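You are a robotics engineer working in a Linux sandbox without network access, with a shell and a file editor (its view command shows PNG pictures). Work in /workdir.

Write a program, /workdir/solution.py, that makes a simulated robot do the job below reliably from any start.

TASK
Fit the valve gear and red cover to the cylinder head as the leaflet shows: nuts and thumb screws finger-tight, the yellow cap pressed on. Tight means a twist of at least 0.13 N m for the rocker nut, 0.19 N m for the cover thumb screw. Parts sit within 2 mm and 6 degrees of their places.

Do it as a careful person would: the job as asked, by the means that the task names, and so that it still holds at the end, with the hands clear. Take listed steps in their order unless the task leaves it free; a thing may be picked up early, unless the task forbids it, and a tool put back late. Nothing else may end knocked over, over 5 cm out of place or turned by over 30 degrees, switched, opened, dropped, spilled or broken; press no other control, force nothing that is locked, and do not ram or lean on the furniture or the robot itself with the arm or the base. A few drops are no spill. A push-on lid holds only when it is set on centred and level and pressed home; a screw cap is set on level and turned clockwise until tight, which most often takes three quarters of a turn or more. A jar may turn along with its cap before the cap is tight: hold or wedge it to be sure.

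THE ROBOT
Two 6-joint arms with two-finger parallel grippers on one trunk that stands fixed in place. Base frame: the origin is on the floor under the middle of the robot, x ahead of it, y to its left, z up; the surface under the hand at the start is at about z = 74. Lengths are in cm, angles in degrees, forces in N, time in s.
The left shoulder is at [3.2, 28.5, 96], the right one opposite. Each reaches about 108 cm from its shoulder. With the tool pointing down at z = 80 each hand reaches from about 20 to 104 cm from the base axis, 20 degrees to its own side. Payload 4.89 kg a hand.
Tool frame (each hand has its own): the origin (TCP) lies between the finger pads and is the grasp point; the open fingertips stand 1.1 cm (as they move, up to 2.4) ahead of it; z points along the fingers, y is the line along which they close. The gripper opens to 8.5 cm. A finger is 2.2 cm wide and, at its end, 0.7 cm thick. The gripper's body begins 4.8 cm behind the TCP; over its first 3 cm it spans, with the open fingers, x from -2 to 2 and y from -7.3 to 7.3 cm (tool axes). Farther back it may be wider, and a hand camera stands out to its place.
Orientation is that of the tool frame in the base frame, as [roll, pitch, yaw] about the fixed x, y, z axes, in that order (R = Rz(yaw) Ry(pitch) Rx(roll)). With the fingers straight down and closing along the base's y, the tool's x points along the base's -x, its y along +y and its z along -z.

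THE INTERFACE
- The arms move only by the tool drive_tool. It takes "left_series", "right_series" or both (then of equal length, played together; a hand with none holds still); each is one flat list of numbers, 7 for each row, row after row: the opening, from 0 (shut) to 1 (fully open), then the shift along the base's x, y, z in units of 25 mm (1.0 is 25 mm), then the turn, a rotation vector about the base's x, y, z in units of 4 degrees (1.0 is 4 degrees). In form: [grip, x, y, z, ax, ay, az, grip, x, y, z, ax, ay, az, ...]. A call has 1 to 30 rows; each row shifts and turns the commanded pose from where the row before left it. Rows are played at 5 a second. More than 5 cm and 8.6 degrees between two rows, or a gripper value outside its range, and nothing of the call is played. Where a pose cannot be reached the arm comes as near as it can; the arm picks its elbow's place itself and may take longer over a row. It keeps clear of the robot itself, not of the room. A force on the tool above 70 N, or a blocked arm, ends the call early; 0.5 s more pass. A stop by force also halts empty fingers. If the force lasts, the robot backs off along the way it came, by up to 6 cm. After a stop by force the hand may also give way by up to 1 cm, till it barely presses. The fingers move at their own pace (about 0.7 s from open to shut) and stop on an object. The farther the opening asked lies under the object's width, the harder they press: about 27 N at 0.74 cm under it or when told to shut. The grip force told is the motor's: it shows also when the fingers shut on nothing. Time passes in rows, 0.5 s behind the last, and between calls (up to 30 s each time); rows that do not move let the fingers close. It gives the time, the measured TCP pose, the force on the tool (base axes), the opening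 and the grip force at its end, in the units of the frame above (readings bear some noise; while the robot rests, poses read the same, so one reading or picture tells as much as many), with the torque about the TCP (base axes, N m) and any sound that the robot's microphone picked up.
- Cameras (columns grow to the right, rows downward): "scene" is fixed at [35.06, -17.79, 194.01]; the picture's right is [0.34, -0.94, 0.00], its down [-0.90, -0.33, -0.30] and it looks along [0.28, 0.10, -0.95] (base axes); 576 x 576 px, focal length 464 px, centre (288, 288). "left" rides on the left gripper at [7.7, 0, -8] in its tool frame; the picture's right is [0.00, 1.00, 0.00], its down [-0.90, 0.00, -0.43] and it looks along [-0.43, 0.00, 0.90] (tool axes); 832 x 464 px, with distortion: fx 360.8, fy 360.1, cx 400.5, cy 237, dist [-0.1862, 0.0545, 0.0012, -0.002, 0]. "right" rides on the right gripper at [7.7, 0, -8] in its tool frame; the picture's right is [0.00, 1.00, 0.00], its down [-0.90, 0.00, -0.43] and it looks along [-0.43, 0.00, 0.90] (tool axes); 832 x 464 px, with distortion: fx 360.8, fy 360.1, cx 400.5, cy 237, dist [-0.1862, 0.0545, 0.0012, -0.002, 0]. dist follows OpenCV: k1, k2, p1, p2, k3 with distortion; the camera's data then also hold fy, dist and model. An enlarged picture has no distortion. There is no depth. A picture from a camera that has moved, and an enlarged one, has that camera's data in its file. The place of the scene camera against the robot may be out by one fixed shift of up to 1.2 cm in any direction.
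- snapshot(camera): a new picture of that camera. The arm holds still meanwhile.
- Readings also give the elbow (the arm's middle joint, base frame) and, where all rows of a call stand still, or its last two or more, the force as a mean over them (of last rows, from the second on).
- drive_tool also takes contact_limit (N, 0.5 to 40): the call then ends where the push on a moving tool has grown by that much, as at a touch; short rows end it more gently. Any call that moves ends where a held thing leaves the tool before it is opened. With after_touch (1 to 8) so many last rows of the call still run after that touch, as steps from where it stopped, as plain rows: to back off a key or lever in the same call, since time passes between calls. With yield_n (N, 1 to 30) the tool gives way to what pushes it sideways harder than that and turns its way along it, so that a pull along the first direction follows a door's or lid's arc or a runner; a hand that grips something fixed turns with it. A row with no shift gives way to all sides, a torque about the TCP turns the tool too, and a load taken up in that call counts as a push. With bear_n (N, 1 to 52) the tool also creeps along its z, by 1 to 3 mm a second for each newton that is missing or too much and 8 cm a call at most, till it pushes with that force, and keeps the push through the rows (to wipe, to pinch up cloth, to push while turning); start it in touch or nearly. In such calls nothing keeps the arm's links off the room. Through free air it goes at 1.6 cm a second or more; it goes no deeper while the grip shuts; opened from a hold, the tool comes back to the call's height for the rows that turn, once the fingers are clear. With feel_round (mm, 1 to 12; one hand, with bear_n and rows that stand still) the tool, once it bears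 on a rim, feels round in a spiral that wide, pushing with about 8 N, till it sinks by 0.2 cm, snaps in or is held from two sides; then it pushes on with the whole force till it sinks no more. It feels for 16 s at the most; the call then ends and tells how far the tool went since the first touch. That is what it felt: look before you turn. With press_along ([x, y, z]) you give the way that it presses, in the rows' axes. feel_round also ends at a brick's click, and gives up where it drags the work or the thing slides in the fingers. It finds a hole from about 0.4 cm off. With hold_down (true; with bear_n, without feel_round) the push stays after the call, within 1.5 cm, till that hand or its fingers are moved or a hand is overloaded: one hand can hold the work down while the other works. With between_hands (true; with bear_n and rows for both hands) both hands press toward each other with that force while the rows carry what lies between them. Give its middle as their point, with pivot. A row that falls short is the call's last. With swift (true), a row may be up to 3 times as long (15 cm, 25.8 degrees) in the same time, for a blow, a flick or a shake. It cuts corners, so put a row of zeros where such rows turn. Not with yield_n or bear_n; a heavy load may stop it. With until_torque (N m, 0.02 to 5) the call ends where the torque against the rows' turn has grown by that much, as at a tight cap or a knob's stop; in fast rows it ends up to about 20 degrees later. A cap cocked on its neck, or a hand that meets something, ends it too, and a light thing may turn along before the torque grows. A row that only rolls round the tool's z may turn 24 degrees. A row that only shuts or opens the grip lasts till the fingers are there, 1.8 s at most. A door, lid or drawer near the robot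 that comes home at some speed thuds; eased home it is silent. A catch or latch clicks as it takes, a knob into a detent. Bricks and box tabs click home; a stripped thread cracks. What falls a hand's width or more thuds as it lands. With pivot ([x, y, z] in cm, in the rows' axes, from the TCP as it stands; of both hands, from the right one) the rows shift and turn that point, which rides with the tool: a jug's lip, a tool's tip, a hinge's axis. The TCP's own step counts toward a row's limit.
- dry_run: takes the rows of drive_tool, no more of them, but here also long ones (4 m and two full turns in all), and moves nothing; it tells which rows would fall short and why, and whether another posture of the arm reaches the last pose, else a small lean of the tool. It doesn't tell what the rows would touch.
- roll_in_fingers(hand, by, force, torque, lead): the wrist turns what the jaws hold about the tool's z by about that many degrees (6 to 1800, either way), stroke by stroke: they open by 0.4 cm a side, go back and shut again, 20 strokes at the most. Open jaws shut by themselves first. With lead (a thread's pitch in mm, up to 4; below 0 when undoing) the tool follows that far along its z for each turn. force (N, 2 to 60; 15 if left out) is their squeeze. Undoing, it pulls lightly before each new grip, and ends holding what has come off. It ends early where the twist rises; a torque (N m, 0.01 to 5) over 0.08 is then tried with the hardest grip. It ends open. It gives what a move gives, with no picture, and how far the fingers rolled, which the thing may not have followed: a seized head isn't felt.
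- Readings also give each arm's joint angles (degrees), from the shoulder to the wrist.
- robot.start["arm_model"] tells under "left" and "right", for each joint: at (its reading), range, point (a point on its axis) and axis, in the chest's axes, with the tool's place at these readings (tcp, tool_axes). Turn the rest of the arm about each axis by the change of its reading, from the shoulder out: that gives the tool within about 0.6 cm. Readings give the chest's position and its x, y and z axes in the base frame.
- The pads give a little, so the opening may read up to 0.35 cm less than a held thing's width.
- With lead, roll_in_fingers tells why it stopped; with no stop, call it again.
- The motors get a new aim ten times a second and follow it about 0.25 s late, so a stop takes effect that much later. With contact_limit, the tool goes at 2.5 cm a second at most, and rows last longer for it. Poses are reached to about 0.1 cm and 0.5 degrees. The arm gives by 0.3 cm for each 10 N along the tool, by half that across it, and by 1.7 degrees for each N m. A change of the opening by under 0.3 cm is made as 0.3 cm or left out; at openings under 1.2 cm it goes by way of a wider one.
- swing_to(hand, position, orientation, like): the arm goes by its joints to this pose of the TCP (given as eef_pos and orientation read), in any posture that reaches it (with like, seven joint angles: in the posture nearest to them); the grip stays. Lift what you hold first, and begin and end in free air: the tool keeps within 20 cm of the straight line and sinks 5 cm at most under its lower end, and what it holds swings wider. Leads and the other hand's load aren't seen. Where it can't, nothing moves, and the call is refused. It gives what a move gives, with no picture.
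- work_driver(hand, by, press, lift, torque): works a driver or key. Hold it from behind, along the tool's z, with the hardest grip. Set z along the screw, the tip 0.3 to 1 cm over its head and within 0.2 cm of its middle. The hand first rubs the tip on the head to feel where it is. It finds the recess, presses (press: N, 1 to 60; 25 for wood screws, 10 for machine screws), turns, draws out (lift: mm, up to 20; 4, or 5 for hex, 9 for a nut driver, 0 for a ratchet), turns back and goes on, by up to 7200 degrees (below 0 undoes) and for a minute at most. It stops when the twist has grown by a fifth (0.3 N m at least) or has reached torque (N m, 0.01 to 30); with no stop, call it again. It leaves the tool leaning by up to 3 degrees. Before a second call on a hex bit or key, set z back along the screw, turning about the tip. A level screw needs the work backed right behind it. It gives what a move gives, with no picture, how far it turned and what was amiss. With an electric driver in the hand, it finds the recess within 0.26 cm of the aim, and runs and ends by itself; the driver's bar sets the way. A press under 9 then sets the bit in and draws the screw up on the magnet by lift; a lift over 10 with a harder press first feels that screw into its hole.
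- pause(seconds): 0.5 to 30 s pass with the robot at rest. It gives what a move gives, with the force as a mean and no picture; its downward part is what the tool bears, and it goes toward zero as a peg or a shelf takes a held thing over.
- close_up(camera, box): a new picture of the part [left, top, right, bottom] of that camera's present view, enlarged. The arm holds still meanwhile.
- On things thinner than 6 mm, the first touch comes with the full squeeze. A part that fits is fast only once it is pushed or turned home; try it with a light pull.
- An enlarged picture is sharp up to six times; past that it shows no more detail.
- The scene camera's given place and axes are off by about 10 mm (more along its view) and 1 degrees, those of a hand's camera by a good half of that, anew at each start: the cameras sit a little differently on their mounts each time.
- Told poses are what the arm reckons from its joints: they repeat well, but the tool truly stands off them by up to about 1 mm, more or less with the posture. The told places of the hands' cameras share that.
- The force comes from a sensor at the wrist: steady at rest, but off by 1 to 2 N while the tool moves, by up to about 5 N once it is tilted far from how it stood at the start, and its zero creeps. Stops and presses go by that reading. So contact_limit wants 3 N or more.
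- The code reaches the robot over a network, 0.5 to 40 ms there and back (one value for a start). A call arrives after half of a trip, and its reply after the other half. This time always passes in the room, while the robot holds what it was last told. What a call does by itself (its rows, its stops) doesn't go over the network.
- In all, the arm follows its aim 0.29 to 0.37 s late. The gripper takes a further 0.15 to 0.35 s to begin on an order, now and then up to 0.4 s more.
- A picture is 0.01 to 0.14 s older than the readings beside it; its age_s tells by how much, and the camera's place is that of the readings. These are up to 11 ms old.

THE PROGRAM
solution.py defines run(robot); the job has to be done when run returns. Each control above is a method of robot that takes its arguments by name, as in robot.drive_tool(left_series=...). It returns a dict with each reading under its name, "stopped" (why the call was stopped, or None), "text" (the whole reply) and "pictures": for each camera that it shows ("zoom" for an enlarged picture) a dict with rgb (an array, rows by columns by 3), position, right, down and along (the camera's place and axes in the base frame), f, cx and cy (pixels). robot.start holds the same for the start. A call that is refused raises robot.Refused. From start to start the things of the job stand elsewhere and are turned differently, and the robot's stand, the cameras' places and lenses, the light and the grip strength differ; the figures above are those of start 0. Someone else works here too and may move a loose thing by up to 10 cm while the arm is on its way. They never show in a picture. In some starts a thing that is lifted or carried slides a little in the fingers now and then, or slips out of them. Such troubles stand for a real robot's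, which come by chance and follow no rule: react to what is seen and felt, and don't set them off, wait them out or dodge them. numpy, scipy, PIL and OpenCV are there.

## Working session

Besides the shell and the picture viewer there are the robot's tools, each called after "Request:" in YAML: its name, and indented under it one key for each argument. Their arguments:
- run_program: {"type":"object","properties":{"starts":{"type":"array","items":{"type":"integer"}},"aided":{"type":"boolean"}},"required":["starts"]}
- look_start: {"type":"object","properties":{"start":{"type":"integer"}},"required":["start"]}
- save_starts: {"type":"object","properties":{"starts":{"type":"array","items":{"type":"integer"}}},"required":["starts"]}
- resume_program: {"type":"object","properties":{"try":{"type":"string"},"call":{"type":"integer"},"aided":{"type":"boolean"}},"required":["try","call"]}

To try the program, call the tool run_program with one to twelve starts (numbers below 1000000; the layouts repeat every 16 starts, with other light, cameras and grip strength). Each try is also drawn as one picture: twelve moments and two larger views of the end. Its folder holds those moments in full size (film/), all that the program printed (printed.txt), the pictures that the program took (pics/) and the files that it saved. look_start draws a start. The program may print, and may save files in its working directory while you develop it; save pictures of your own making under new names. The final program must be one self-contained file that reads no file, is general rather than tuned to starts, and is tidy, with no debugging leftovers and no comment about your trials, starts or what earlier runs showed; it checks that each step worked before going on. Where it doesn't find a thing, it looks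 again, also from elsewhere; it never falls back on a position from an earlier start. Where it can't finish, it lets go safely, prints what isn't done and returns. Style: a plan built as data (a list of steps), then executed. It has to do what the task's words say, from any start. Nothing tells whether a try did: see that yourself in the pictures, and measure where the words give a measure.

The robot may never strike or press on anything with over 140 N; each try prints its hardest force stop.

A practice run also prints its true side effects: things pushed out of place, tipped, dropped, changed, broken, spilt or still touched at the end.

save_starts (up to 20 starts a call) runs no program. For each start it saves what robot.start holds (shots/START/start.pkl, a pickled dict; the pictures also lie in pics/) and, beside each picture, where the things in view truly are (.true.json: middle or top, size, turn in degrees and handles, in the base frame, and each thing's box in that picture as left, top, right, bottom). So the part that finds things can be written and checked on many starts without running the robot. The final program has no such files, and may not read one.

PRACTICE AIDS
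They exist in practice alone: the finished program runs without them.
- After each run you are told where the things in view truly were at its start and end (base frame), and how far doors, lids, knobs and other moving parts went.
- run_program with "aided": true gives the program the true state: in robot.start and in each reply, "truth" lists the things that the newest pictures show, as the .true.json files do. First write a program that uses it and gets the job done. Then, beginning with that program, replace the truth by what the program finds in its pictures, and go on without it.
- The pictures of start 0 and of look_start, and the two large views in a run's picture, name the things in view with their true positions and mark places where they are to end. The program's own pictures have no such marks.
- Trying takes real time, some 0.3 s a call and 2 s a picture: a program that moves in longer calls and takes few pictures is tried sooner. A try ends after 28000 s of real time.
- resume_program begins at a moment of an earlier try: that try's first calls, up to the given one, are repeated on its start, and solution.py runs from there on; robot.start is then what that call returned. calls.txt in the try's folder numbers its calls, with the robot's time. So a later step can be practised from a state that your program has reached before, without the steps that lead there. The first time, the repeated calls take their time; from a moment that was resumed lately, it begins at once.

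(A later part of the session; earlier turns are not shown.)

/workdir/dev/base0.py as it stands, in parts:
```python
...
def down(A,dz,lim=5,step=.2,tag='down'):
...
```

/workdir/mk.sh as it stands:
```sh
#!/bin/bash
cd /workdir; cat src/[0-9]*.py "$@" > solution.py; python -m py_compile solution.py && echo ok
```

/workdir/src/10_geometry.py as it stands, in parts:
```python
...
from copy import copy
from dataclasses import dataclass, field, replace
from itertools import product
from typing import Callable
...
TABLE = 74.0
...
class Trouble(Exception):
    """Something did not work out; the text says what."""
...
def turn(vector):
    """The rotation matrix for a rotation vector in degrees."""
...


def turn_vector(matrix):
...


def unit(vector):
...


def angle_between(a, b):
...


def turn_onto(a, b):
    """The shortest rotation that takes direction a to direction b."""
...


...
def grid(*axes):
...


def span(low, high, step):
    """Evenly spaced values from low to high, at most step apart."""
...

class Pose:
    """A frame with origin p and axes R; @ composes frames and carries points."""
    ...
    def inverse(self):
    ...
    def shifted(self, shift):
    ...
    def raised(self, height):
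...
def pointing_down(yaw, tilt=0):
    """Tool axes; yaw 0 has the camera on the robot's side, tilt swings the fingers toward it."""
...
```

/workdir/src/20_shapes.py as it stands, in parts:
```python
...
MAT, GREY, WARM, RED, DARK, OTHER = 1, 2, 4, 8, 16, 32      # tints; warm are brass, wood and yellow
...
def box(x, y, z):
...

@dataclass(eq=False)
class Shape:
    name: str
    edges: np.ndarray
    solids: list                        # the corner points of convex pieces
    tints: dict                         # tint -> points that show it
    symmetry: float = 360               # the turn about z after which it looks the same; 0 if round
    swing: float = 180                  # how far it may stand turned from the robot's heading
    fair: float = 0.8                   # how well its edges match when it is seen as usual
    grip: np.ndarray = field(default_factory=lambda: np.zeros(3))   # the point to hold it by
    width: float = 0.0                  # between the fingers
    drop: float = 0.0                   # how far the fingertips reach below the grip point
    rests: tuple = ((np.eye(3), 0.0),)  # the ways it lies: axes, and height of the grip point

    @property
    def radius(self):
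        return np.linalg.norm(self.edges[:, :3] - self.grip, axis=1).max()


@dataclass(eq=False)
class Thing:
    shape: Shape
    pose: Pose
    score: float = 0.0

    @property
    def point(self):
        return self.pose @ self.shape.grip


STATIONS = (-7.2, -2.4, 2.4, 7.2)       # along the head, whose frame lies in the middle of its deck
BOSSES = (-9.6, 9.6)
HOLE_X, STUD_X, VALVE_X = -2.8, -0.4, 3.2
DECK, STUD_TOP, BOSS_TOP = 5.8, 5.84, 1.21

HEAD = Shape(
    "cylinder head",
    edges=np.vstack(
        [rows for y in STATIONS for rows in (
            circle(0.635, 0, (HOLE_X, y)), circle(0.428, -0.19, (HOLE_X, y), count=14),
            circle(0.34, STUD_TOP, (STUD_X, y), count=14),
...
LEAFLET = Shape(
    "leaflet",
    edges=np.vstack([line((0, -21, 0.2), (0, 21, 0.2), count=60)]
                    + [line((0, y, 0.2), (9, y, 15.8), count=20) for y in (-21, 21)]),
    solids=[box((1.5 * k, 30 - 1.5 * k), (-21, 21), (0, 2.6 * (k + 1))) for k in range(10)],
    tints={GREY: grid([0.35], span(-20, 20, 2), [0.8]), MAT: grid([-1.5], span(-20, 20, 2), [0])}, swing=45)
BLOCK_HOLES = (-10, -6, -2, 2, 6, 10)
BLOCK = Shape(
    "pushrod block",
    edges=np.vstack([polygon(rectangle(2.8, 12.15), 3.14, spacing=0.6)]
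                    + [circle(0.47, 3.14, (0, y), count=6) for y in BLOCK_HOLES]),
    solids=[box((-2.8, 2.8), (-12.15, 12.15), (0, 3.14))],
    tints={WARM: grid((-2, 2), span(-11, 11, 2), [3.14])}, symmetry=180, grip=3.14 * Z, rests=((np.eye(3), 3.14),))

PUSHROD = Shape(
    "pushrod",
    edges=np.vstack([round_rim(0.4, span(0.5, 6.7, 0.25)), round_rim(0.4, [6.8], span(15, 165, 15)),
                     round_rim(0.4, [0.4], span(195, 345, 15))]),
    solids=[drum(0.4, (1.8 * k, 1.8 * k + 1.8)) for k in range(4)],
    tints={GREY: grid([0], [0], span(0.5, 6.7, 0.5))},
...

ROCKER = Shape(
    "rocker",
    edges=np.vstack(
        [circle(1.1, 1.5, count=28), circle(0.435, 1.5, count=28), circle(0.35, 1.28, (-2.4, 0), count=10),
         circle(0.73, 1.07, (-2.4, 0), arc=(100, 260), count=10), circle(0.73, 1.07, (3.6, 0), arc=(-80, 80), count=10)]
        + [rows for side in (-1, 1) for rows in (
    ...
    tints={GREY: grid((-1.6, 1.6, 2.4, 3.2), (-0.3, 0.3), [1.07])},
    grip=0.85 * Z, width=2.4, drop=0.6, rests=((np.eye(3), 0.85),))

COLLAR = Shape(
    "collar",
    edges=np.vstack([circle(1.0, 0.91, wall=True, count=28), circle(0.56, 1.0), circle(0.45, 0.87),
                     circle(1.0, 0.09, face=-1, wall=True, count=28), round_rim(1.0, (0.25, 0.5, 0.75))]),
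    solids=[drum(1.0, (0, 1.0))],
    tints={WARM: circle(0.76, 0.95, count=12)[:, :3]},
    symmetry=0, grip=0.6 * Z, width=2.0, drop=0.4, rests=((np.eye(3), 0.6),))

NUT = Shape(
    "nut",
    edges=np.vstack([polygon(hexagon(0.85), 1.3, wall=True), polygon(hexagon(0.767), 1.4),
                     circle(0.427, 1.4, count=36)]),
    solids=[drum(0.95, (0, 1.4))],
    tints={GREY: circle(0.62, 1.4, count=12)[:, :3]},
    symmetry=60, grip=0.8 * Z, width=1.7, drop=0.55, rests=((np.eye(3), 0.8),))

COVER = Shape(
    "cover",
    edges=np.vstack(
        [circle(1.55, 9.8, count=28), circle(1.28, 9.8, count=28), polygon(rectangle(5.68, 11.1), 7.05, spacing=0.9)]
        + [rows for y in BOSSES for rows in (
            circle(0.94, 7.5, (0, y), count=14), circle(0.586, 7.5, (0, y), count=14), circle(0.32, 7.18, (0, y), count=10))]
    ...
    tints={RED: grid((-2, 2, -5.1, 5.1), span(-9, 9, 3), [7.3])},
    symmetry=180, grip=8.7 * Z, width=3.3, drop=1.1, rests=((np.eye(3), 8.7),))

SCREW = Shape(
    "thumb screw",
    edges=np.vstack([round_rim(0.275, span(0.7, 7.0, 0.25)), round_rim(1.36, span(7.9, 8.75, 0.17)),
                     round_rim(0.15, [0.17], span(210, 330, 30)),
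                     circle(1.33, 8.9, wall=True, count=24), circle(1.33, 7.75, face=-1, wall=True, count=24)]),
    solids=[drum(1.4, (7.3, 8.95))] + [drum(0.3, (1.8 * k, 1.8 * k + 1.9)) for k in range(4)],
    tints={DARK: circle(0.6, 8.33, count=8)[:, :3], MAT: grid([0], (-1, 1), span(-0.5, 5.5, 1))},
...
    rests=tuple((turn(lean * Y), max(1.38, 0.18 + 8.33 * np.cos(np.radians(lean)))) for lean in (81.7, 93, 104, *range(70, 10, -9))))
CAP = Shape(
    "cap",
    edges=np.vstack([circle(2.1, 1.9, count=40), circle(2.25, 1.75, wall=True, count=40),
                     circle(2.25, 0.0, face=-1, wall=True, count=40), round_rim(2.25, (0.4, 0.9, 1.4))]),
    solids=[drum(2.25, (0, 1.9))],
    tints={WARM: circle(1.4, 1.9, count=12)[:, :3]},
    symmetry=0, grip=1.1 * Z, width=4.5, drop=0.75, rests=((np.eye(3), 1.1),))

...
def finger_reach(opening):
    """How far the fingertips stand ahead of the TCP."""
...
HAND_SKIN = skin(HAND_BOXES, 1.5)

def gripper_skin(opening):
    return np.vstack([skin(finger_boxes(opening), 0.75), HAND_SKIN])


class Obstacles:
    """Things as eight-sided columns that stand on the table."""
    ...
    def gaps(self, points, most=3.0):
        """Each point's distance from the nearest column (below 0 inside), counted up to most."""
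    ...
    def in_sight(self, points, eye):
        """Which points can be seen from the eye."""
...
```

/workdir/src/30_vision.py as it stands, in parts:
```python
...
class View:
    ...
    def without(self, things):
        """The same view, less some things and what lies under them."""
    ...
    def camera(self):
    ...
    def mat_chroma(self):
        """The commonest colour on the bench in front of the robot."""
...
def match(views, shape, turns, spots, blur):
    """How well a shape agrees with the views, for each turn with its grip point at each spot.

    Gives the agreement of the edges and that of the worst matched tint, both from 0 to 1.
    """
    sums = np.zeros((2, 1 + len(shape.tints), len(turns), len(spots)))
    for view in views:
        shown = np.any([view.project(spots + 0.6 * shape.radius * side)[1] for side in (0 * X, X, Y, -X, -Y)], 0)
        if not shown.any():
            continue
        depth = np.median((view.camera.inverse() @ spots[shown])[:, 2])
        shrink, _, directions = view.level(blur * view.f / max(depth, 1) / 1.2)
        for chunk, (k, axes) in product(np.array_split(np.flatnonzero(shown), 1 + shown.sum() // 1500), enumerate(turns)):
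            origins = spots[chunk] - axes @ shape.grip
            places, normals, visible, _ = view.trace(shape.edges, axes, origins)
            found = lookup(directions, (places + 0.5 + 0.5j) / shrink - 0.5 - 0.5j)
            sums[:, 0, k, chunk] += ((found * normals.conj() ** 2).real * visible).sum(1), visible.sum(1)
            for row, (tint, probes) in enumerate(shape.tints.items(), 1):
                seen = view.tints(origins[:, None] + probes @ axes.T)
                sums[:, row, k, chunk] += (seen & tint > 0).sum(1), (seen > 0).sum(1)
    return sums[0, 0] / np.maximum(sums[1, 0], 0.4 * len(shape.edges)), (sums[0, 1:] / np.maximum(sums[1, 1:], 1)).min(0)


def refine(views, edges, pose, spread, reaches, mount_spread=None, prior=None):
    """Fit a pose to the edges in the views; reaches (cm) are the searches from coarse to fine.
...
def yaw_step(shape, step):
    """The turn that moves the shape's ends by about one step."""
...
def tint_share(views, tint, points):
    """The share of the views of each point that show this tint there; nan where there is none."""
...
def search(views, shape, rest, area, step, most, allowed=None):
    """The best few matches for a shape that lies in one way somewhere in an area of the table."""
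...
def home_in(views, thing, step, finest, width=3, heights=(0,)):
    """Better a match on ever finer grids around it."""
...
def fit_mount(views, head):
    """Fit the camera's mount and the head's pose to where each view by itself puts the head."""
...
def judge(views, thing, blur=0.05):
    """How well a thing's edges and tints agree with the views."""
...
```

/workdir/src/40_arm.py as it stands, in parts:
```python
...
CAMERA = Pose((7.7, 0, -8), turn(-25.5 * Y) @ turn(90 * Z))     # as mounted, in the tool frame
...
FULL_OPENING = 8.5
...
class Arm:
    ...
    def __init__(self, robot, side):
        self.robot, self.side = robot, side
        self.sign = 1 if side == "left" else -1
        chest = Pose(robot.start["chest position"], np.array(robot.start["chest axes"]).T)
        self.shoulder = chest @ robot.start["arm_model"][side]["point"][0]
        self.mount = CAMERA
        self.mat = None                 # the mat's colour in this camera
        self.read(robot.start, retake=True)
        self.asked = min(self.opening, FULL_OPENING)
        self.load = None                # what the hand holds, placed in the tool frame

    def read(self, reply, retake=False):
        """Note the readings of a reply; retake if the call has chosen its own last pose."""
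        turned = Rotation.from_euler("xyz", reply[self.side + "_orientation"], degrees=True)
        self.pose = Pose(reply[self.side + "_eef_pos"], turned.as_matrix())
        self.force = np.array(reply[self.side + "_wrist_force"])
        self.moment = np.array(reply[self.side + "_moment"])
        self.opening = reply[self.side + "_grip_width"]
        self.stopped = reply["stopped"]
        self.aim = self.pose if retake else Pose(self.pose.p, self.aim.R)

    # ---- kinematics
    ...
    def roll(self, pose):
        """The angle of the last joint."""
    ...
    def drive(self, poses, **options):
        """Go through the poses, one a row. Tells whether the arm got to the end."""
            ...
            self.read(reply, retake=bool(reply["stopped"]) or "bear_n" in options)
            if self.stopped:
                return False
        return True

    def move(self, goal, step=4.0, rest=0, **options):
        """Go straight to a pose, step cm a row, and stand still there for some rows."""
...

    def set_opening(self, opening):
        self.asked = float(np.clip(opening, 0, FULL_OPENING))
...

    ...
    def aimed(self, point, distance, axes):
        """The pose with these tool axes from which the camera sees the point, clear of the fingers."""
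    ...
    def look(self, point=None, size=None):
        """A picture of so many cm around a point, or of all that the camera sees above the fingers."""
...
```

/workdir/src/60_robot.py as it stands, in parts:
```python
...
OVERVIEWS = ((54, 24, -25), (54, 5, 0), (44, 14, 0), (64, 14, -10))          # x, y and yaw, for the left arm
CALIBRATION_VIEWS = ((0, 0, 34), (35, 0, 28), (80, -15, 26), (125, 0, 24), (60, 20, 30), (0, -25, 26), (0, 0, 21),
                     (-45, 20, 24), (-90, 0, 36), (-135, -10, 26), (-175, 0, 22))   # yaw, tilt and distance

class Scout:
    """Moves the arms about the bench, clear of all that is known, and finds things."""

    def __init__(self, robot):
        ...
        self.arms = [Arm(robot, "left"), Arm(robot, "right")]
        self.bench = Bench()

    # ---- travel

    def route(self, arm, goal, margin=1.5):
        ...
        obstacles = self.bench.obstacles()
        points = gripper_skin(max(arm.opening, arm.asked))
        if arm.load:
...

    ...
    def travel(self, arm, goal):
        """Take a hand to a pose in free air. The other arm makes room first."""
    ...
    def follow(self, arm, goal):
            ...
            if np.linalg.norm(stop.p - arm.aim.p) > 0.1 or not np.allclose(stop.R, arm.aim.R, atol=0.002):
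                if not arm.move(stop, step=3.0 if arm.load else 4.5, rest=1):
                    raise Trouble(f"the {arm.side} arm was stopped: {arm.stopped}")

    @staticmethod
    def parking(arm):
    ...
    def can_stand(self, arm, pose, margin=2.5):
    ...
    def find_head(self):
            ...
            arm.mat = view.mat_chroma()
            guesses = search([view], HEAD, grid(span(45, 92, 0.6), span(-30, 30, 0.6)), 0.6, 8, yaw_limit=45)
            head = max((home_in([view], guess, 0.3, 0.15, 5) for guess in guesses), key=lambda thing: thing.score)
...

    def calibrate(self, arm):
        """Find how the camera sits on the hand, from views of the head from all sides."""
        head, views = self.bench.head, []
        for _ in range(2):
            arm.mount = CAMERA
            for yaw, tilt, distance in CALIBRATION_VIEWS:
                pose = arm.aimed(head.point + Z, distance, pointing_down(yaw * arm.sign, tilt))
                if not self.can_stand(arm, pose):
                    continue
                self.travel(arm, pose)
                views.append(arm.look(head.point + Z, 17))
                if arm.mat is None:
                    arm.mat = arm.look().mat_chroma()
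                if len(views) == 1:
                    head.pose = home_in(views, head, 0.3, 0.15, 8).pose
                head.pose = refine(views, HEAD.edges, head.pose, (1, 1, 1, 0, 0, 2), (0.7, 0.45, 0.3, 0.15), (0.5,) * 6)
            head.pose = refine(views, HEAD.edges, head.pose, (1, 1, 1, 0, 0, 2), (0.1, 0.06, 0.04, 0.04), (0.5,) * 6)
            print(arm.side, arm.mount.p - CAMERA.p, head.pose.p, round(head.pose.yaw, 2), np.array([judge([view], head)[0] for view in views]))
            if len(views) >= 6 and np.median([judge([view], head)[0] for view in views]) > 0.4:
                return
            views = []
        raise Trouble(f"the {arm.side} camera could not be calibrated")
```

```bash
cd /workdir; python - <<'E'
p='src/20_shapes.py'; s=open(p).read()
a=s.index("@dataclass(eq=False)\nclass Shape"); b=s.index("STATIONS =")
s=s[:a]+'''@dataclass(eq=False)
class Pinch:
    """A place where the fingers can hold a shape."""
    height: float                       # on the shape's z axis
    width: float
    drop: float                         # how far the fingertips may reach below it
    bearings: range = range(0, 360, 15)


@dataclass(eq=False)
class Shape:
    name: str
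    edges: np.ndarray
    solids: list                        # the corner points of convex pieces
    tints: dict                         # tint -> points that show it; it is sought by the first
    mark: float = 0.0                   # the height of the point that it is sought and turned by
    rests: tuple = ((np.eye(3), 0.0),)  # the ways it lies: axes, and the mark's height over the table
    symmetry: float = 360               # the turn about z after which it looks the same; 0 if round
    swing: float = 180                  # how far it may stand turned from the robot's heading
    fair: float = 0.8                   # how well its edges match when it is seen as usual
    pinches: tuple = ()

    @property
    def radius(self):
        return np.linalg.norm(self.edges[:, :3] - self.mark * Z, axis=1).max()


@dataclass(eq=False)
class Thing:
    shape: Shape
    pose: Pose
    score: float = 0.0
    seat: Pose = None                   # its place on the head, once it is fitted

    @property
    def point(self):
        return self.pose @ (self.shape.mark * Z)

    @property
    def corners(self):
        return self.pose @ np.vstack(self.shape.solids)

    @property
    def upright(self):
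        return self.pose.axis[2] > 0.99

    def moved(self, pose):
        return replace(self, pose=pose)


'''+s[b:]
s=s.replace("symmetry=180, grip=3.14 * Z, rests=((np.eye(3), 3.14),))","mark=3.14, rests=((np.eye(3), 3.14),), symmetry=180)")
s=s.replace("symmetry=0, fair=0.5, grip=6.2 * Z, width=0.8, drop=0.9, rests=((turn(90 * Y), 0.4),))","mark=6.2, rests=((turn(90 * Y), 0.4),), symmetry=0, fair=0.5, pinches=(Pinch(6.2, 0.8, 0.9),))")
s=s.replace("grip=0.85 * Z, width=2.4, drop=0.6, rests=((np.eye(3), 0.85),))","mark=0.85, rests=((np.eye(3), 0.85),), pinches=(Pinch(0.85, 2.4, 0.6, range(90, 360, 180)),))")
s=s.replace("symmetry=0, grip=0.6 * Z, width=2.0, drop=0.4, rests=((np.eye(3), 0.6),))","mark=0.6, rests=((np.eye(3), 0.6),), symmetry=0, pinches=(Pinch(0.6, 2.0, 0.38),))")
s=s.replace("symmetry=60, grip=0.8 * Z, width=1.7, drop=0.55, rests=((np.eye(3), 0.8),))","mark=0.8, rests=((np.eye(3), 0.8),), symmetry=60, pinches=(Pinch(0.8, 1.7, 0.55, range(0, 360, 60)),))")
s=s.replace("symmetry=180, grip=8.7 * Z, width=3.3, drop=1.1, rests=((np.eye(3), 8.7),))","mark=8.7, rests=((np.eye(3), 8.7),), symmetry=180, pinches=(Pinch(8.7, 3.3, 1.1),))")
s=s.replace("symmetry=0, fair=0.58, grip=8.33 * Z, width=2.7, drop=1.15,","mark=8.33, symmetry=0, fair=0.58, pinches=(Pinch(8.33, 2.7, 0.9), Pinch(5.6, 0.55, 0.6)),")
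s=s.replace("symmetry=0, grip=1.1 * Z, width=4.5, drop=0.75, rests=((np.eye(3), 1.1),))","mark=1.1, rests=((np.eye(3), 1.1),), symmetry=0, pinches=(Pinch(1.1, 4.5, 0.75),))")
s=s.replace('''def gripper_skin(opening):''','''@cache
def gripper_skin(opening):''')
open(p,'w').write(s)
p='src/10_geometry.py'; s=open(p).read()
s=s.replace("dataclass, field, replace\n","dataclass, replace\nfrom functools import cache\n")
open(p,'w').write(s)
p='src/30_vision.py'; s=open(p).read()
s=s.replace("axes @ shape.grip","shape.mark * axes[:, 2]").replace("with its grip point at each spot","with its mark at each spot")
open(p,'w').write(s)

p='src/40_arm.py'; s=open(p).read()
s=s.replace('''        self.aim = self.pose if retake else Pose(self.pose.p, self.aim.R)
''','''        retake = retake or np.linalg.norm(turn_vector(self.pose.R @ self.aim.R.T)) > 0.6
        self.aim = self.pose if retake else Pose(self.pose.p, self.aim.R)
''')
s=s.replace('''        self.load = None                # what the hand holds, placed in the tool frame
''','''        self.load = None                # what the hand holds, placed in the tool frame
        self.pinch = None               # where it holds that

    @property
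    def held(self):
        """The load, placed in the base frame."""
        return self.load.moved(self.pose @ self.load.pose)
''')
s=s.replace('''            if self.stopped:
                return False
''','''            if self.load and self.opening < self.pinch.width - 0.5 or "left the tool" in (self.stopped or ""):
                dropped, self.load = self.load, None
                raise Trouble(f"the {dropped.shape.name if dropped else 'load'} slipped out of the {self.side} hand")
            if self.stopped:
                return False
''')
s=s.replace('''    def set_opening(self, opening):''','''    def go(self, goal, step=4.0, rest=2, **options):
        """Move through free air."""
        if not self.move(goal, step, rest, **options) or np.linalg.norm(self.pose.p - goal.p) > 1:
            raise Trouble(f"the {self.side} arm did not get through: {self.stopped}")

    def feel_down(self, goal, step=0.2):
        """Go toward a pose until the hand or its load touches something."""
        return not self.move(goal, step, contact_limit=5)

    def bear(self, force, seconds, **options):
        """Press straight down."""
        self.drive([self.aim] * round(5 * seconds), bear_n=force, press_along=[0.0, 0.0, -1.0], **options)

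    def set_opening(self, opening):''')
s+='''
    def look_at(self, thing, margin=1.5):
        low, high = thing.corners.min(0), thing.corners.max(0)
        return self.look((low + high) / 2, np.linalg.norm(high - low) + 2 * margin)


'''
open(p,'w').write(s)
E
cat > src/50_bench.py <<'E'
# ---------------------------------------------------------------- what stands on the bench

AREA = np.array([(28, 110), (-70, 70)])
CELLS = grid(*(span(*ends, 1) for ends in AREA), [TABLE])
STOCK = {LEAFLET: 1, COVER: 1, BLOCK: 1, PUSHROD: 4, CAP: 1, ROCKER: 4, SCREW: 2, COLLAR: 4, NUT: 4}


def blobs(cells, width):
    """The outlines (x, y) of those patches of marked cells that are at least so wide."""
    marked = cells.reshape(1 + np.ptp(AREA, axis=1)).astype(np.uint8)
    opened = cv2.morphologyEx(marked, cv2.MORPH_OPEN, np.ones((width, width)))
    outlines = cv2.findContours(opened, cv2.RETR_EXTERNAL, cv2.CHAIN_APPROX_SIMPLE)[0]
    return [(outline[:, 0, ::-1] + AREA[:, 0]).astype(np.float32) for outline in outlines]


def likeness(views, thing):
    """About 1 for a thing that is there, under 0.6 for one that is not."""
    edges, tints = judge(views, thing, 0.1)
    return edges / thing.shape.fair * min(1, 1.6 * tints)


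def settle(views, thing, step, width=3):
    """Fit a rough match closely, and score it."""
    thing = home_in(views, thing, step, 0.06, width)
    spread = (0.3, 0.3, 0, 0, 0, 5) if thing.upright else (0.3, 0.3, 0.03, 1, 1, 5)
    thing.pose = refine(views, thing.shape.edges, thing.pose, spread, (0.2, 0.12, 0.08))
    return replace(thing, score=likeness(views, thing))


class Bench:
    """What is known of the bench: its outline, and the things on it."""

    def __init__(self):
        self.head = None
        self.things = []
        self.outline = None

    def others(self, *without):
        return [thing for thing in self.things if thing not in without]

    def obstacles(self, *without):
        return Obstacles(self.others(*without))

    def loose(self, shape):
        return [thing for thing in self.things if thing.shape is shape and not thing.seat]

    def lacking(self, shape):
        return STOCK[shape] - sum(thing.shape is shape for thing in self.things)

    @property
    def work(self):
        """What the next part goes onto: the head, or the cover once that is on."""
        return next((thing for thing in self.things if thing.shape is COVER and thing.seat), self.head)

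    def place_work(self, pose):
        self.head.pose = pose
        for thing in self.things:
            if thing.seat:
                thing.pose = pose @ thing.seat

    def inside(self, points):
        """How far points lie within the outline of the mat."""
        return -(points[:, :2] @ self.outline[:, :2].T + self.outline[:, 2]).max(1)

    def discover(self, views, shapes, area=AREA):
        """Add the lacking things of these shapes that the views show, trying their usual rests first."""
        for rank in range(max(len(shape.rests) for shape in shapes)):
            obstacles, bare, guesses = self.obstacles(), [view.without(self.things) for view in views], []
            for shape in shapes:
                if self.lacking(shape) and rank < len(shape.rests):
                    step = np.clip(shape.radius / 18, 0.25, 0.9)
                    guesses += [settle(bare, guess, step / 2) for guess in search(
                        bare, shape, shape.rests[rank], area, step, 2 * self.lacking(shape) + 3,
                        lambda spots: (self.inside(spots) > 0) & (obstacles.gaps(spots) > 0))]
            for guess in sorted(guesses, key=lambda thing: -thing.score):
                if guess.score > 0.65 and self.lacking(guess.shape) and likeness(bare, guess) > 0.6:
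                    self.things.append(guess)
                    bare = [view.without([guess]) for view in bare]

    def discover_rods(self, views):
        """Add the pushrods that stand in the holes of their block."""
        rods = [Thing(PUSHROD, block.pose @ Pose((0, y, 0.6))) for block in self.loose(BLOCK) for y in BLOCK_HOLES]
        for rod in rods:
            rod.score = judge(views, rod, 0.1)[0]
        rods.sort(key=lambda rod: -rod.score)
        self.things += [rod for rod in rods[:self.lacking(PUSHROD)] if rod.score > 0.19]

    def add_clutter(self, views, width, height):
        """Note whatever else covers the mat as boxes of some height."""
        covered = tint_share([view.without(self.things) for view in views], MAT, CELLS) < 0.3
        for outline in blobs(covered & (self.inside(CELLS) > 1) & (self.obstacles().gaps(CELLS) > 1), width):
            centre, size, yaw = cv2.minAreaRect(outline)
            solid = box(*((-side / 2 - 0.5, side / 2 + 0.5) for side in size), (0, height))
            self.things.append(Thing(Shape("clutter", None, [solid], {}), Pose((*centre, TABLE), turn(yaw * Z))))

    def take_stock(self, views):
        """Find all that is not yet fitted anew, the big things first."""
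        self.things = [thing for thing in self.things if thing.seat or thing.shape in (HEAD, LEAFLET)]
        mat = np.vstack(blobs(tint_share(views, MAT, CELLS) > 0.5, 7))
        self.outline = ConvexHull(cv2.boxPoints(cv2.minAreaRect(mat))).equations
        for shape in (LEAFLET, COVER, BLOCK):
            self.discover(views, [shape])
        self.discover_rods(views)
        self.add_clutter(views, 5, 14)
        self.discover(views, [CAP, ROCKER, SCREW, COLLAR, NUT, PUSHROD])
        self.add_clutter(views, 1, 2)


E
python - <<'E'
p='/workdir/src/60_robot.py'; s=open(p).read()
a=s.index("CALIBRATION_VIEWS ="); b=s.index("class Scout")
s=s[:a]+'''CALIBRATION_VIEWS = (                                                        # yaw, tilt, distance, sideways
    (0, 0, 34, 0), (0, 0, 28, 10), (0, -25, 26, 0), (0, 0, 26, -10), (35, 10, 28, 0), (80, -15, 26, 7), (125, 0, 24, 0),
    (60, 20, 30, -7), (0, 0, 21, 0), (-45, 20, 24, 0), (-90, 0, 34, -8), (-135, -10, 26, 5), (-175, 0, 22, 0))
SURVEYS = (                                                                  # x, y, yaw, tilt, distance
    ((46, 12, 0, 15, 40), (46, 38, 0, 15, 40), (68, 38, 0, 15, 40), (68, 12, 0, 15, 40), (88, 12, 0, 8, 40), (88, 38, 0, 8, 40)),
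    ((46, 6, 20, 5, 34), (46, 32, -20, 5, 34), (64, 44, -40, 10, 34), (62, 16, 60, 15, 34), (76, 4, 30, 25, 34),
     (80, 26, -30, 20, 34), (92, 20, 0, 0, 40), (90, 44, 0, 0, 40)))


'''+s[b:]
s=s.replace("        self.bench = Bench()\n","        self.bench = Bench()\n        self.surveys = 0\n")
s=s.replace("gripper_skin(max(arm.opening, arm.asked))","gripper_skin(round(max(arm.opening, arm.asked), 1))")
s=s.replace('''                if not arm.move(stop, step=3.0 if arm.load else 4.5, rest=1):
                    raise Trouble(f"the {arm.side} arm was stopped: {arm.stopped}")
''','''                arm.go(stop, step=3.0 if arm.load else 4.5)
''')
s=s.replace("search([view], HEAD, grid(span(45, 92, 0.6), span(-30, 30, 0.6)), 0.6, 8, yaw_limit=45)","search([view], HEAD, HEAD.rests[0], ((45, 92), (-30, 30)), 0.6, 8)")
a=s.index("    def calibrate(")
s=s[:a]+'''    def calibrate(self, arm):
        """Find how the camera sits on the hand, from views of the head from all sides."""
        head = self.bench.head
        for farther in (0, 4):
            arm.mount, views = CAMERA, []
            for yaw, tilt, distance, sideways in CALIBRATION_VIEWS:
                axes = pointing_down(yaw * arm.sign, tilt)
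                pose = arm.aimed(head.point + Z + sideways * arm.sign * axes[:, 1], distance + farther, axes)
                if self.can_stand(arm, pose):
                    self.travel(arm, pose)
                    views.append(arm.look(head.point + Z, 17))
                    if arm.mat is None:
                        arm.mat = arm.look().mat_chroma()
            if views and fit_mount(views, head):
                return
        raise Trouble(f"the {arm.side} camera could not be calibrated")

    # ---- finding the parts

    def lookout(self, arm, point, yaw, tilt, distance):
        """A pose high over the bench from which the camera sees a point, leaning outward if need be."""
        for less in range(0, 60, 4):
            pose = arm.aimed(point, distance + less / 4, pointing_down(yaw, tilt - less))
            pose = pose.raised(max(0, (98 if self.bench.loose(LEAFLET) else 104) - pose.p[2]))
            if self.can_stand(arm, pose):
                return pose
        return None

    def survey(self):
        """Look over the whole bench with both cameras, from other places than last time."""
        views = []
        for arm in sorted(self.arms, key=lambda arm: abs(arm.pose.p[1])):
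            arm.set_opening(FULL_OPENING)
            for x, y, yaw, tilt, distance in SURVEYS[self.surveys % len(SURVEYS)]:
                if pose := self.lookout(arm, np.array([x, y * arm.sign, TABLE]), yaw * arm.sign, tilt, distance):
                    self.travel(arm, pose)
                    views.append(arm.look())
        self.surveys += 1
        self.bench.take_stock(views)

    def look_around(self, arm, shape, point):
        """Seek a missing thing near a point."""
        views = []
        arm.set_opening(FULL_OPENING)
        for yaw, tilt in ((-25, 0), (25, 22)):
            if pose := self.lookout(arm, np.r_[point[:2], TABLE], yaw, tilt, 36):
                self.travel(arm, pose)
                views.append(arm.look())
        if views:
            self.bench.discover(views, [shape], point[:2, None] + (-16, 16))


'''
open(p,'w').write(s)
E
cat > src/70_planning.py <<'E'
# ---------------------------------------------------------------- choosing how to hold and place a thing

PLAY = 0.9          # by how much the fingers stand wider than a thing, going down to it
LOOK = 8.0          # the height over a grasp from which a thing is first looked at


def grasps(thing):
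    """Tool poses that pinch a thing as it lies and keep the fingertips off its support."""
    for pinch in thing.shape.pinches:
        point = thing.pose @ (pinch.height * Z)
        for closing in (thing.pose.R @ turn(bearing * Z) @ X for bearing in pinch.bearings):
            room = min(pinch.drop, point[2] - TABLE - 0.15 - (pinch.width / 2 + 1.1) * abs(closing[2]))
            for tilt in range(-48, 49, 8) if abs(closing[2]) < 0.6 else ():
                axis = turn(tilt * closing) @ unit(closing * closing[2] - Z)
                across = np.cross(closing, axis)
                for aside in (0, 0.35, 0.7, 0.9):           # toward the lower corner of the pads
                    depth = min(pinch.drop, (room - (1.1 - aside) * abs(across[2])) / -axis[2])
                    if depth > 0.5 * pinch.drop:
                        break
                if depth > 0.15:
                    tcp = point + np.sign(across[2]) * aside * across - (finger_reach(pinch.width) - depth) * axis
                    yield pinch, Pose(tcp, np.c_[across, closing, axis])


def spins(shape, pose, step=15):
    """The poses in which a shape looks the same as in this one."""
    return [pose @ Pose(R=turn(angle * Z)) for angle in range(0, 360, shape.symmetry or step)]


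def lean(tool):
    return angle_between(tool.axis, -Z)


def strain(arm, tool):
    """How awkward a pose is for an arm; infinite if it cannot get there from above."""
    slack = min(arm.slack(tool), arm.slack(tool.raised(LOOK)))
    if slack < 0.7:
        return np.inf
    return (max(0, 1 - slack / 4) + (lean(tool) / 30) ** 2 + (tool.R[2, 1] / 0.25) ** 2 + (arm.roll(tool) / 130) ** 2
            + max(0, -arm.sign * tool.p[1] / 25) ** 2)


def crowding(arm, tool, opening, obstacles):
    """How near the hand comes to other things; infinite if it would touch them."""
    body = arm.body(tool, gripper_skin(round(opening, 1)))
    hand = body[len(gripper_skin(round(opening, 1))) - len(HAND_SKIN):]
    gap = min(obstacles.gaps(body, 1.5).min(), obstacles.gaps(hand, 2.0).min() - 0.5, hand[:, 2].min() - TABLE - 0.8)
    return np.inf if gap < 0.1 or body[:, 2].min() < TABLE + 0.05 else 1.5 * (1 - gap / 1.5) ** 2


def best_placing(arm, load, pinch, goals, steepest, obstacles, bound=np.inf):
    """The cost and the goal that suit a load best; the goal is None if none costs under bound."""
    tools = [(goal @ load.inverse(), goal) for goal in goals]
    best = None
    for cost, tool, goal in sorted(((strain(arm, tool), tool, goal) for tool, goal in tools if lean(tool) < steepest),
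                                   key=lambda option: option[0]):
        if cost >= bound:
            break
        cost += crowding(arm, tool, pinch.width + PLAY, obstacles)
        if cost < bound:
            bound, best = cost, goal
    return bound, best


@dataclass
class Way:
    """A way to pick up a thing."""
    arm: Arm
    thing: Thing
    pinch: Pinch
    tool: Pose


def best_way(arms, thing, goals, steepest, obstacles, fitting):
    """The easiest way to take a thing so that it can be set down at one of the goals, or None.

    For fitting, a thing is held by its first pinch, with its foot in sight of the camera.
    """
    options = [(strain(arm, tool) + 0.3 * thing.shape.pinches.index(pinch), Way(arm, thing, pinch, tool))
               for (pinch, tool), arm in product(grasps(thing), arms)
               if not fitting or pinch is thing.shape.pinches[0] and (tool.inverse() @ thing.pose.p)[0] > -1.5]
    bound, best = np.inf, None
    for cost, way in sorted(options, key=lambda option: option[0]):
        if cost >= bound:
            break
        load = way.tool.inverse() @ thing.pose
        if all(lean(goal @ load.inverse()) >= steepest for goal in goals):
            continue
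        cost += crowding(way.arm, way.tool, way.pinch.width + PLAY, obstacles)
        if cost < bound:
            eyes = [(way.tool.raised(height) @ way.arm.mount).p for height in (LOOK, 2)]
            cost += sum(2.0 for eye in eyes if not obstacles.in_sight(thing.point[None], eye)[0])
            placing, goal = best_placing(way.arm, load, way.pinch, goals, steepest, obstacles, bound - cost)
            if goal:
                bound, best = cost + placing, way
    return best


def free_poses(bench, thing):
    """Poses in which a thing can be left on a roomy patch of the mat, within easy reach."""
    spots = grid(span(40, 68, 2), span(-42, 42, 2), [TABLE])
    room = np.minimum(bench.obstacles(thing).gaps(spots, 12), bench.inside(spots))
    merit = np.minimum(room, 9) - 0.02 * np.linalg.norm(spots - thing.point, axis=1)
    (axes, height), poses = thing.shape.rests[0], []
    for _ in range(3):
        spot = spots[merit.argmax()]
        merit[np.linalg.norm(spots - spot, axis=1) < 8] = -np.inf
        for yaw in range(0, 360, 30):
            turned = thing.moved(Pose(R=turn(yaw * Z) @ axes))
            middle = (turned.corners.min(0) + turned.corners.max(0)) / 2
            poses.append(turned.pose.shifted(spot - np.r_[middle[:2], turned.point[2] - height]))
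    return poses


E
cat > src/80_fitter.py <<'E'
# ---------------------------------------------------------------- fitting the parts

class Moved(Trouble):
    """A thing is no longer quite where the hand was going for it."""


class Fitter(Scout):
    """Picks up the parts and fits them."""

    # ---- picking up

    def sight(self, arm, thing, reach):
        """Look at a loose thing and better its pose."""
        if thing.shape is PUSHROD and thing.upright:
            return self.sight_rod(arm, thing)
        view = arm.look_at(thing, reach + 0.7).without(self.bench.others(thing))
        seen = settle([view], thing, reach / 5, 5)
        if seen.score < 0.5:
            self.bench.things.remove(thing)
            raise Trouble(f"a {thing.shape.name} is not where it was")
        shift, thing.pose = np.abs(seen.corners - thing.corners).max(), seen.pose
        if shift > 0.8:
            raise Moved(f"a {thing.shape.name} lies a little elsewhere")

    def sight_rod(self, arm, rod):
        """A standing pushrod mirrors the wood, so it is placed by its block."""
        block = self.bench.loose(BLOCK)[0]
        view = arm.look(rod.pose @ (3 * Z), 14)
        seen = settle([view], block, 0.15)
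        rod.pose = seen.pose @ block.pose.inverse() @ rod.pose
        block.pose = seen.pose
        if seen.score < 0.35:
            self.bench.things.remove(rod)
            raise Trouble("the pushrod block is not where it was")

    def take(self, way):
        arm, thing, pinch = way.arm, way.thing, way.pinch
        hold = thing.pose.inverse() @ way.tool
        arm.set_opening(pinch.width + PLAY)
        self.travel(arm, way.tool.raised(LOOK))
        self.sight(arm, thing, 1.2)
        arm.go((thing.pose @ hold).raised(2.5), 0.5, contact_limit=8)
        self.sight(arm, thing, 0.5)
        arm.move((thing.pose @ hold).raised(2.5), rest=1)
        if arm.feel_down(thing.pose @ hold, 0.3) and arm.pose.p[2] > (thing.pose @ hold).p[2] + 0.25:
            raise Trouble(f"the fingers touched something on their way to a {thing.shape.name}")
        arm.drive([arm.aim] * 2)
        self.sight(arm, thing, 0.3)
        arm.set_opening(0)
        self.bench.things.remove(thing)
        if abs(arm.opening - pinch.width) > 0.3:
            arm.set_opening(pinch.width + PLAY)
            raise Trouble(f"the fingers did not close on the {thing.shape.name}")
        load = arm.pose.inverse() @ thing.pose
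        load = load.turned(hold.R.T @ load.R.T, load @ (pinch.height * Z))
        arm.load, arm.pinch = thing.moved(load.shifted(-(load @ (pinch.height * Z)) * Y)), pinch
        arm.go(arm.aim.raised(6), 1.5)
        self.sight_load(arm)

    def sight_load(self, arm):
        """See how the load sits in the fingers, where it may have twisted."""
        held, view = arm.held, arm.look_at(arm.held, 1.0)
        shape, pivot = held.shape, held.pose @ (arm.pinch.height * Z)
        long = shape.radius > 6 and shape is not COVER
        step = yaw_step(shape, 0.15)
        twists = span(-30, 30, step) if long else span(-12, 12, step) if shape in (ROCKER, COVER) else [0]
        turns = [turn(twist * arm.pose.axis) @ turn(swing * arm.pose.R[:, 1])
                 for twist, swing in product(twists, span(-16, 16, step) if long else [0])]
        poses = [held.pose] + [held.pose.turned(matrix, pivot) for matrix in turns]
        scores = [judge([view], held.moved(pose), 0.1)[0] for pose in poses]
        held.pose = poses[np.argmax(np.r_[scores[0] + 0.03, scores[1:]])]
        tilt = 3 if long else 0.7
        spread = (0.15 + 0.4 * long, 0.15 + 0.4 * long, 0.04 + 0.1 * long, tilt, tilt, 3)
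        held.pose = refine([view], shape.edges, held.pose, spread, (0.25, 0.15, 0.08, 0.05))
        held.score = judge([view], held, 0.1)[0] / shape.fair
        arm.load = held.moved(arm.pose.inverse() @ held.pose)

    # ---- setting down

    def let_go(self, arm):
        """Open the fingers and lift them off the load; gives the thing as it was left."""
        thing, arm.load = arm.held, None
        self.bench.things.append(thing)
        arm.set_opening(arm.opening + PLAY)
        arm.go(arm.aim.raised(5), 1.5)
        return thing

    def set_aside(self, arm):
        """Put the load down on a free patch of the mat."""
        for again in (False, True):
            goals = [goal.raised(0.3) for pose in free_poses(self.bench, arm.held) for goal in spins(arm.load.shape, pose, 30)]
            goal = best_placing(arm, arm.load.pose, arm.pinch, goals, 75, self.bench.obstacles())[1]
            if not goal:
                raise Trouble(f"there is no room to put the {arm.load.shape.name} down")
            self.travel(arm, (goal @ arm.load.pose.inverse()).raised(3))
            if not again:
                self.sight_load(arm)
        arm.feel_down(arm.aim.raised(-3.5))
        thing = self.let_go(arm)
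        thing.pose = Pose(np.r_[thing.pose.p[:2], goal.p[2] - 0.3], goal.R)

    def relay(self, thing):
        """Move a thing to where it is easier to take."""
        goals = [goal.raised(0.3) for pose in free_poses(self.bench, thing)[:12] for goal in spins(thing.shape, pose, 30)]
        way = best_way(self.arms, thing, goals, 70, self.bench.obstacles(thing), fitting=False)
        if not way:
            raise Trouble(f"there is no way to take a {thing.shape.name}")
        self.take(way)
        self.set_aside(way.arm)

    # ---- putting in place

    def sight_work(self, arm, point):
        """Better the pose of the head, as this camera sees it from here."""
        work = self.bench.work
        hiding = [thing for thing in self.bench.things if thing.seat and work.shape is HEAD]
        view = arm.look(point, 16).without(hiding + ([arm.held] if arm.load else []))
        pose = refine([view], work.shape.edges, work.pose, (0.15, 0.15, 0.06, 0, 0, 0.4), (0.2, 0.1, 0.06, 0.04))
        if judge([view], work.moved(pose), 0.1)[0] > 0.25:
            self.bench.place_work(pose)

    def seats(self, step):
        return spins(step.shape, (self.bench.work.pose @ Pose(step.seat)).raised(step.proud))

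    def line_up(self, arm, step):
        """Bring the load straight over its seat. Gives the tool's pose with the load at rest there."""
        goal = best_placing(arm, arm.load.pose, arm.pinch, self.seats(step), step.steepest + 8, self.bench.obstacles())[1]
        if not goal:
            raise Trouble(f"the {step.shape.name} cannot be fitted as it is held")
        hover = step.entry - step.proud + 1.5
        self.travel(arm, (goal @ arm.load.pose.inverse()).raised(hover))
        for _ in range(4):
            self.sight_load(arm)
            self.sight_work(arm, goal.p + (hover - 1.5) * Z)
            held = arm.held.pose
            goal = min(self.seats(step), key=lambda seat: np.linalg.norm(turn_vector(seat.R @ held.R.T)))
            if step.shape.symmetry < 90:
                goal = Pose(goal.p, turn_onto(held.axis, Z) @ held.R)
            tool = goal @ arm.load.pose.inverse()
            if np.abs(held.p - goal.p)[:2].max() < 0.06 and np.linalg.norm(turn_vector(goal.R @ held.R.T)) < 0.8:
                return arm.aim.raised(goal.p[2] - held.p[2])
            arm.go(tool.raised(hover), 0.5)
        return tool

    def insert(self, arm, step):
        """Lower the load until it rests where it should, feeling for the way in if it stands on a rim."""
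        for _ in range(3):
            tool = self.line_up(arm, step)
            hover = arm.aim
            arm.feel_down(tool.raised(-0.4))
            if arm.pose.p[2] > tool.p[2] + 0.25:
                arm.bear(8, 1, feel_round=3)
                arm.feel_down(arm.aim.raised(tool.p[2] - 0.4 - arm.aim.p[2]))
            if abs(arm.pose.p[2] - tool.p[2]) < 0.25:
                return
            arm.go(arm.aim.raised(hover.p[2] - arm.aim.p[2]), 0.5)
        raise Trouble(f"the {step.shape.name} does not go into its place")

    def inspect(self, arm, thing, step):
        """See that a part sits in its place, and note it as fitted."""
        thing.seat = Pose(step.seat)
        self.bench.place_work(self.bench.head.pose)
        view = arm.look_at(thing)
        seen = thing.moved(refine([view], step.shape.edges, thing.pose, (0.1, 0.1, 0.1, 0, 0, 5), (0.25, 0.15, 0.08)))
        print('inspect', step.shape.name, seen.pose.p - thing.pose.p, round(seen.pose.yaw - thing.pose.yaw, 1), np.round(judge([view], seen, 0.1), 2))

    # ---- the ways to finish a part

    def leave(self, arm, step):
        self.inspect(arm, self.let_go(arm), step)

    def tighten(self, arm, step):
        """Roll the part between the fingers until it is tight."""
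        thing, arm.load = arm.held, None
        self.bench.things.append(thing)
        if lean(arm.pose) > 3:
            arm.set_opening(arm.opening + PLAY)
            arm.go(arm.aim.raised(6), 1.5)
            top = self.bench.work.pose @ Pose(step.seat).raised(step.proud)
            thing.pose = top
            tool = Pose(top @ ((arm.pinch.height + finger_reach(arm.pinch.width) - 0.55) * Z), pointing_down(0))
            self.travel(arm, tool.raised(4))
            self.sight_work(arm, thing.point)
            tool = Pose(np.r_[(self.bench.work.pose @ step.seat)[:2], tool.p[2]], tool.R)
            arm.go(tool.raised(4))
            arm.feel_down(tool, 0.3)
        for _ in range(6):
            reply = self.robot.roll_in_fingers(hand=arm.side, by=1800, force=15, torque=step.twist, lead=step.lead)
            arm.read(reply, retake=True)
            print('roll', arm.pose.p, reply['text'].split('\n')[-3:])
            if "twist" in (arm.stopped or ""):
                break
        arm.asked = arm.opening
        arm.go(arm.aim.raised(5), 1.5)
        self.inspect(arm, thing, step)

    def press(self, arm, step):
        """Push the cap home."""
        print('cap touch', arm.held.pose.p - self.bench.work.pose.p)
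        arm.bear(30, 3)
        print('cap pressed', arm.held.pose.p - self.bench.work.pose.p, arm.force, arm.stopped)
        thing = self.let_go(arm)
        self.inspect(arm, thing, step)

    # ---- one step of the plan

    def attempt(self, step):
        """Take one of the loose parts and fit it, or bring one to where it can be taken."""
        seats = self.seats(step)
        things = sorted(self.bench.loose(step.shape), key=lambda thing: np.linalg.norm(thing.point - seats[0].p))
        if not things:
            raise Trouble(f"no {step.shape.name} is in sight")
        for thing in things:
            if way := best_way(self.arms, thing, seats, step.steepest, self.bench.obstacles(thing), fitting=True):
                self.take(way)
                self.insert(way.arm, step)
                step.finish(self, way.arm, step)
                return True
        self.relay(things[0])
        return False

    def recover(self):
        """Get both hands empty and clear of the bench."""
        for arm in self.arms:
            if arm.pose.p[2] < 92:
                arm.move(arm.aim.raised(6), 1.5, rest=2)
            if arm.load:
                self.set_aside(arm)

    def fit(self, step):
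        for _ in range(8):
            try:
                if self.attempt(step):
                    return
            except Moved as trouble:
                print(trouble)
                self.recover()
            except Trouble as trouble:
                print(trouble)
                self.recover()
                self.survey()
        raise Trouble("too many tries")


# ---------------------------------------------------------------- the plan

@dataclass
class Step:
    shape: Shape
    seat: tuple                 # where its foot ends, in the head's frame
    entry: float                # how far over the seat it comes to its hole or stud
    finish: Callable = Fitter.leave
    steepest: float = 2         # how far the tool may lean when it sets the part in
    proud: float = 0.0          # how far over the seat it rests until it is screwed or pressed home
    twist: float = 0.0
    lead: float = 0.0           # mm a turn


PLAN = (
    [Step(PUSHROD, (HOLE_X, y, -4.4), 4.4, steepest=55) for y in STATIONS]
    + [Step(ROCKER, (STUD_X, y, 2.5), 3.35) for y in STATIONS]
    + [Step(COLLAR, (STUD_X, y, 4.0), 1.85) for y in STATIONS]
    + [Step(NUT, (STUD_X, y, 5.0), 0.85, Fitter.tighten, proud=0.72, twist=0.2, lead=1.25) for y in STATIONS]
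    + [Step(COVER, (0, 0, 0), 6.5)]
    + [Step(SCREW, (0, y, 0), 7.5, Fitter.tighten, steepest=65, proud=0.75, twist=0.28, lead=1.0) for y in BOSSES]
    + [Step(CAP, (0, 0, 8.1), 1.7, Fitter.press, proud=1.0)])


def run(robot):
    fitter = Fitter(robot)
    fitter.find_head()
    for arm in fitter.arms:
        fitter.calibrate(arm)
    fitter.survey()
    for step in PLAN:
        fitter.fit(step)
    for arm in fitter.arms:
        fitter.follow(arm, fitter.parking(arm))
E
./mk.sh
```

```text
ok
```

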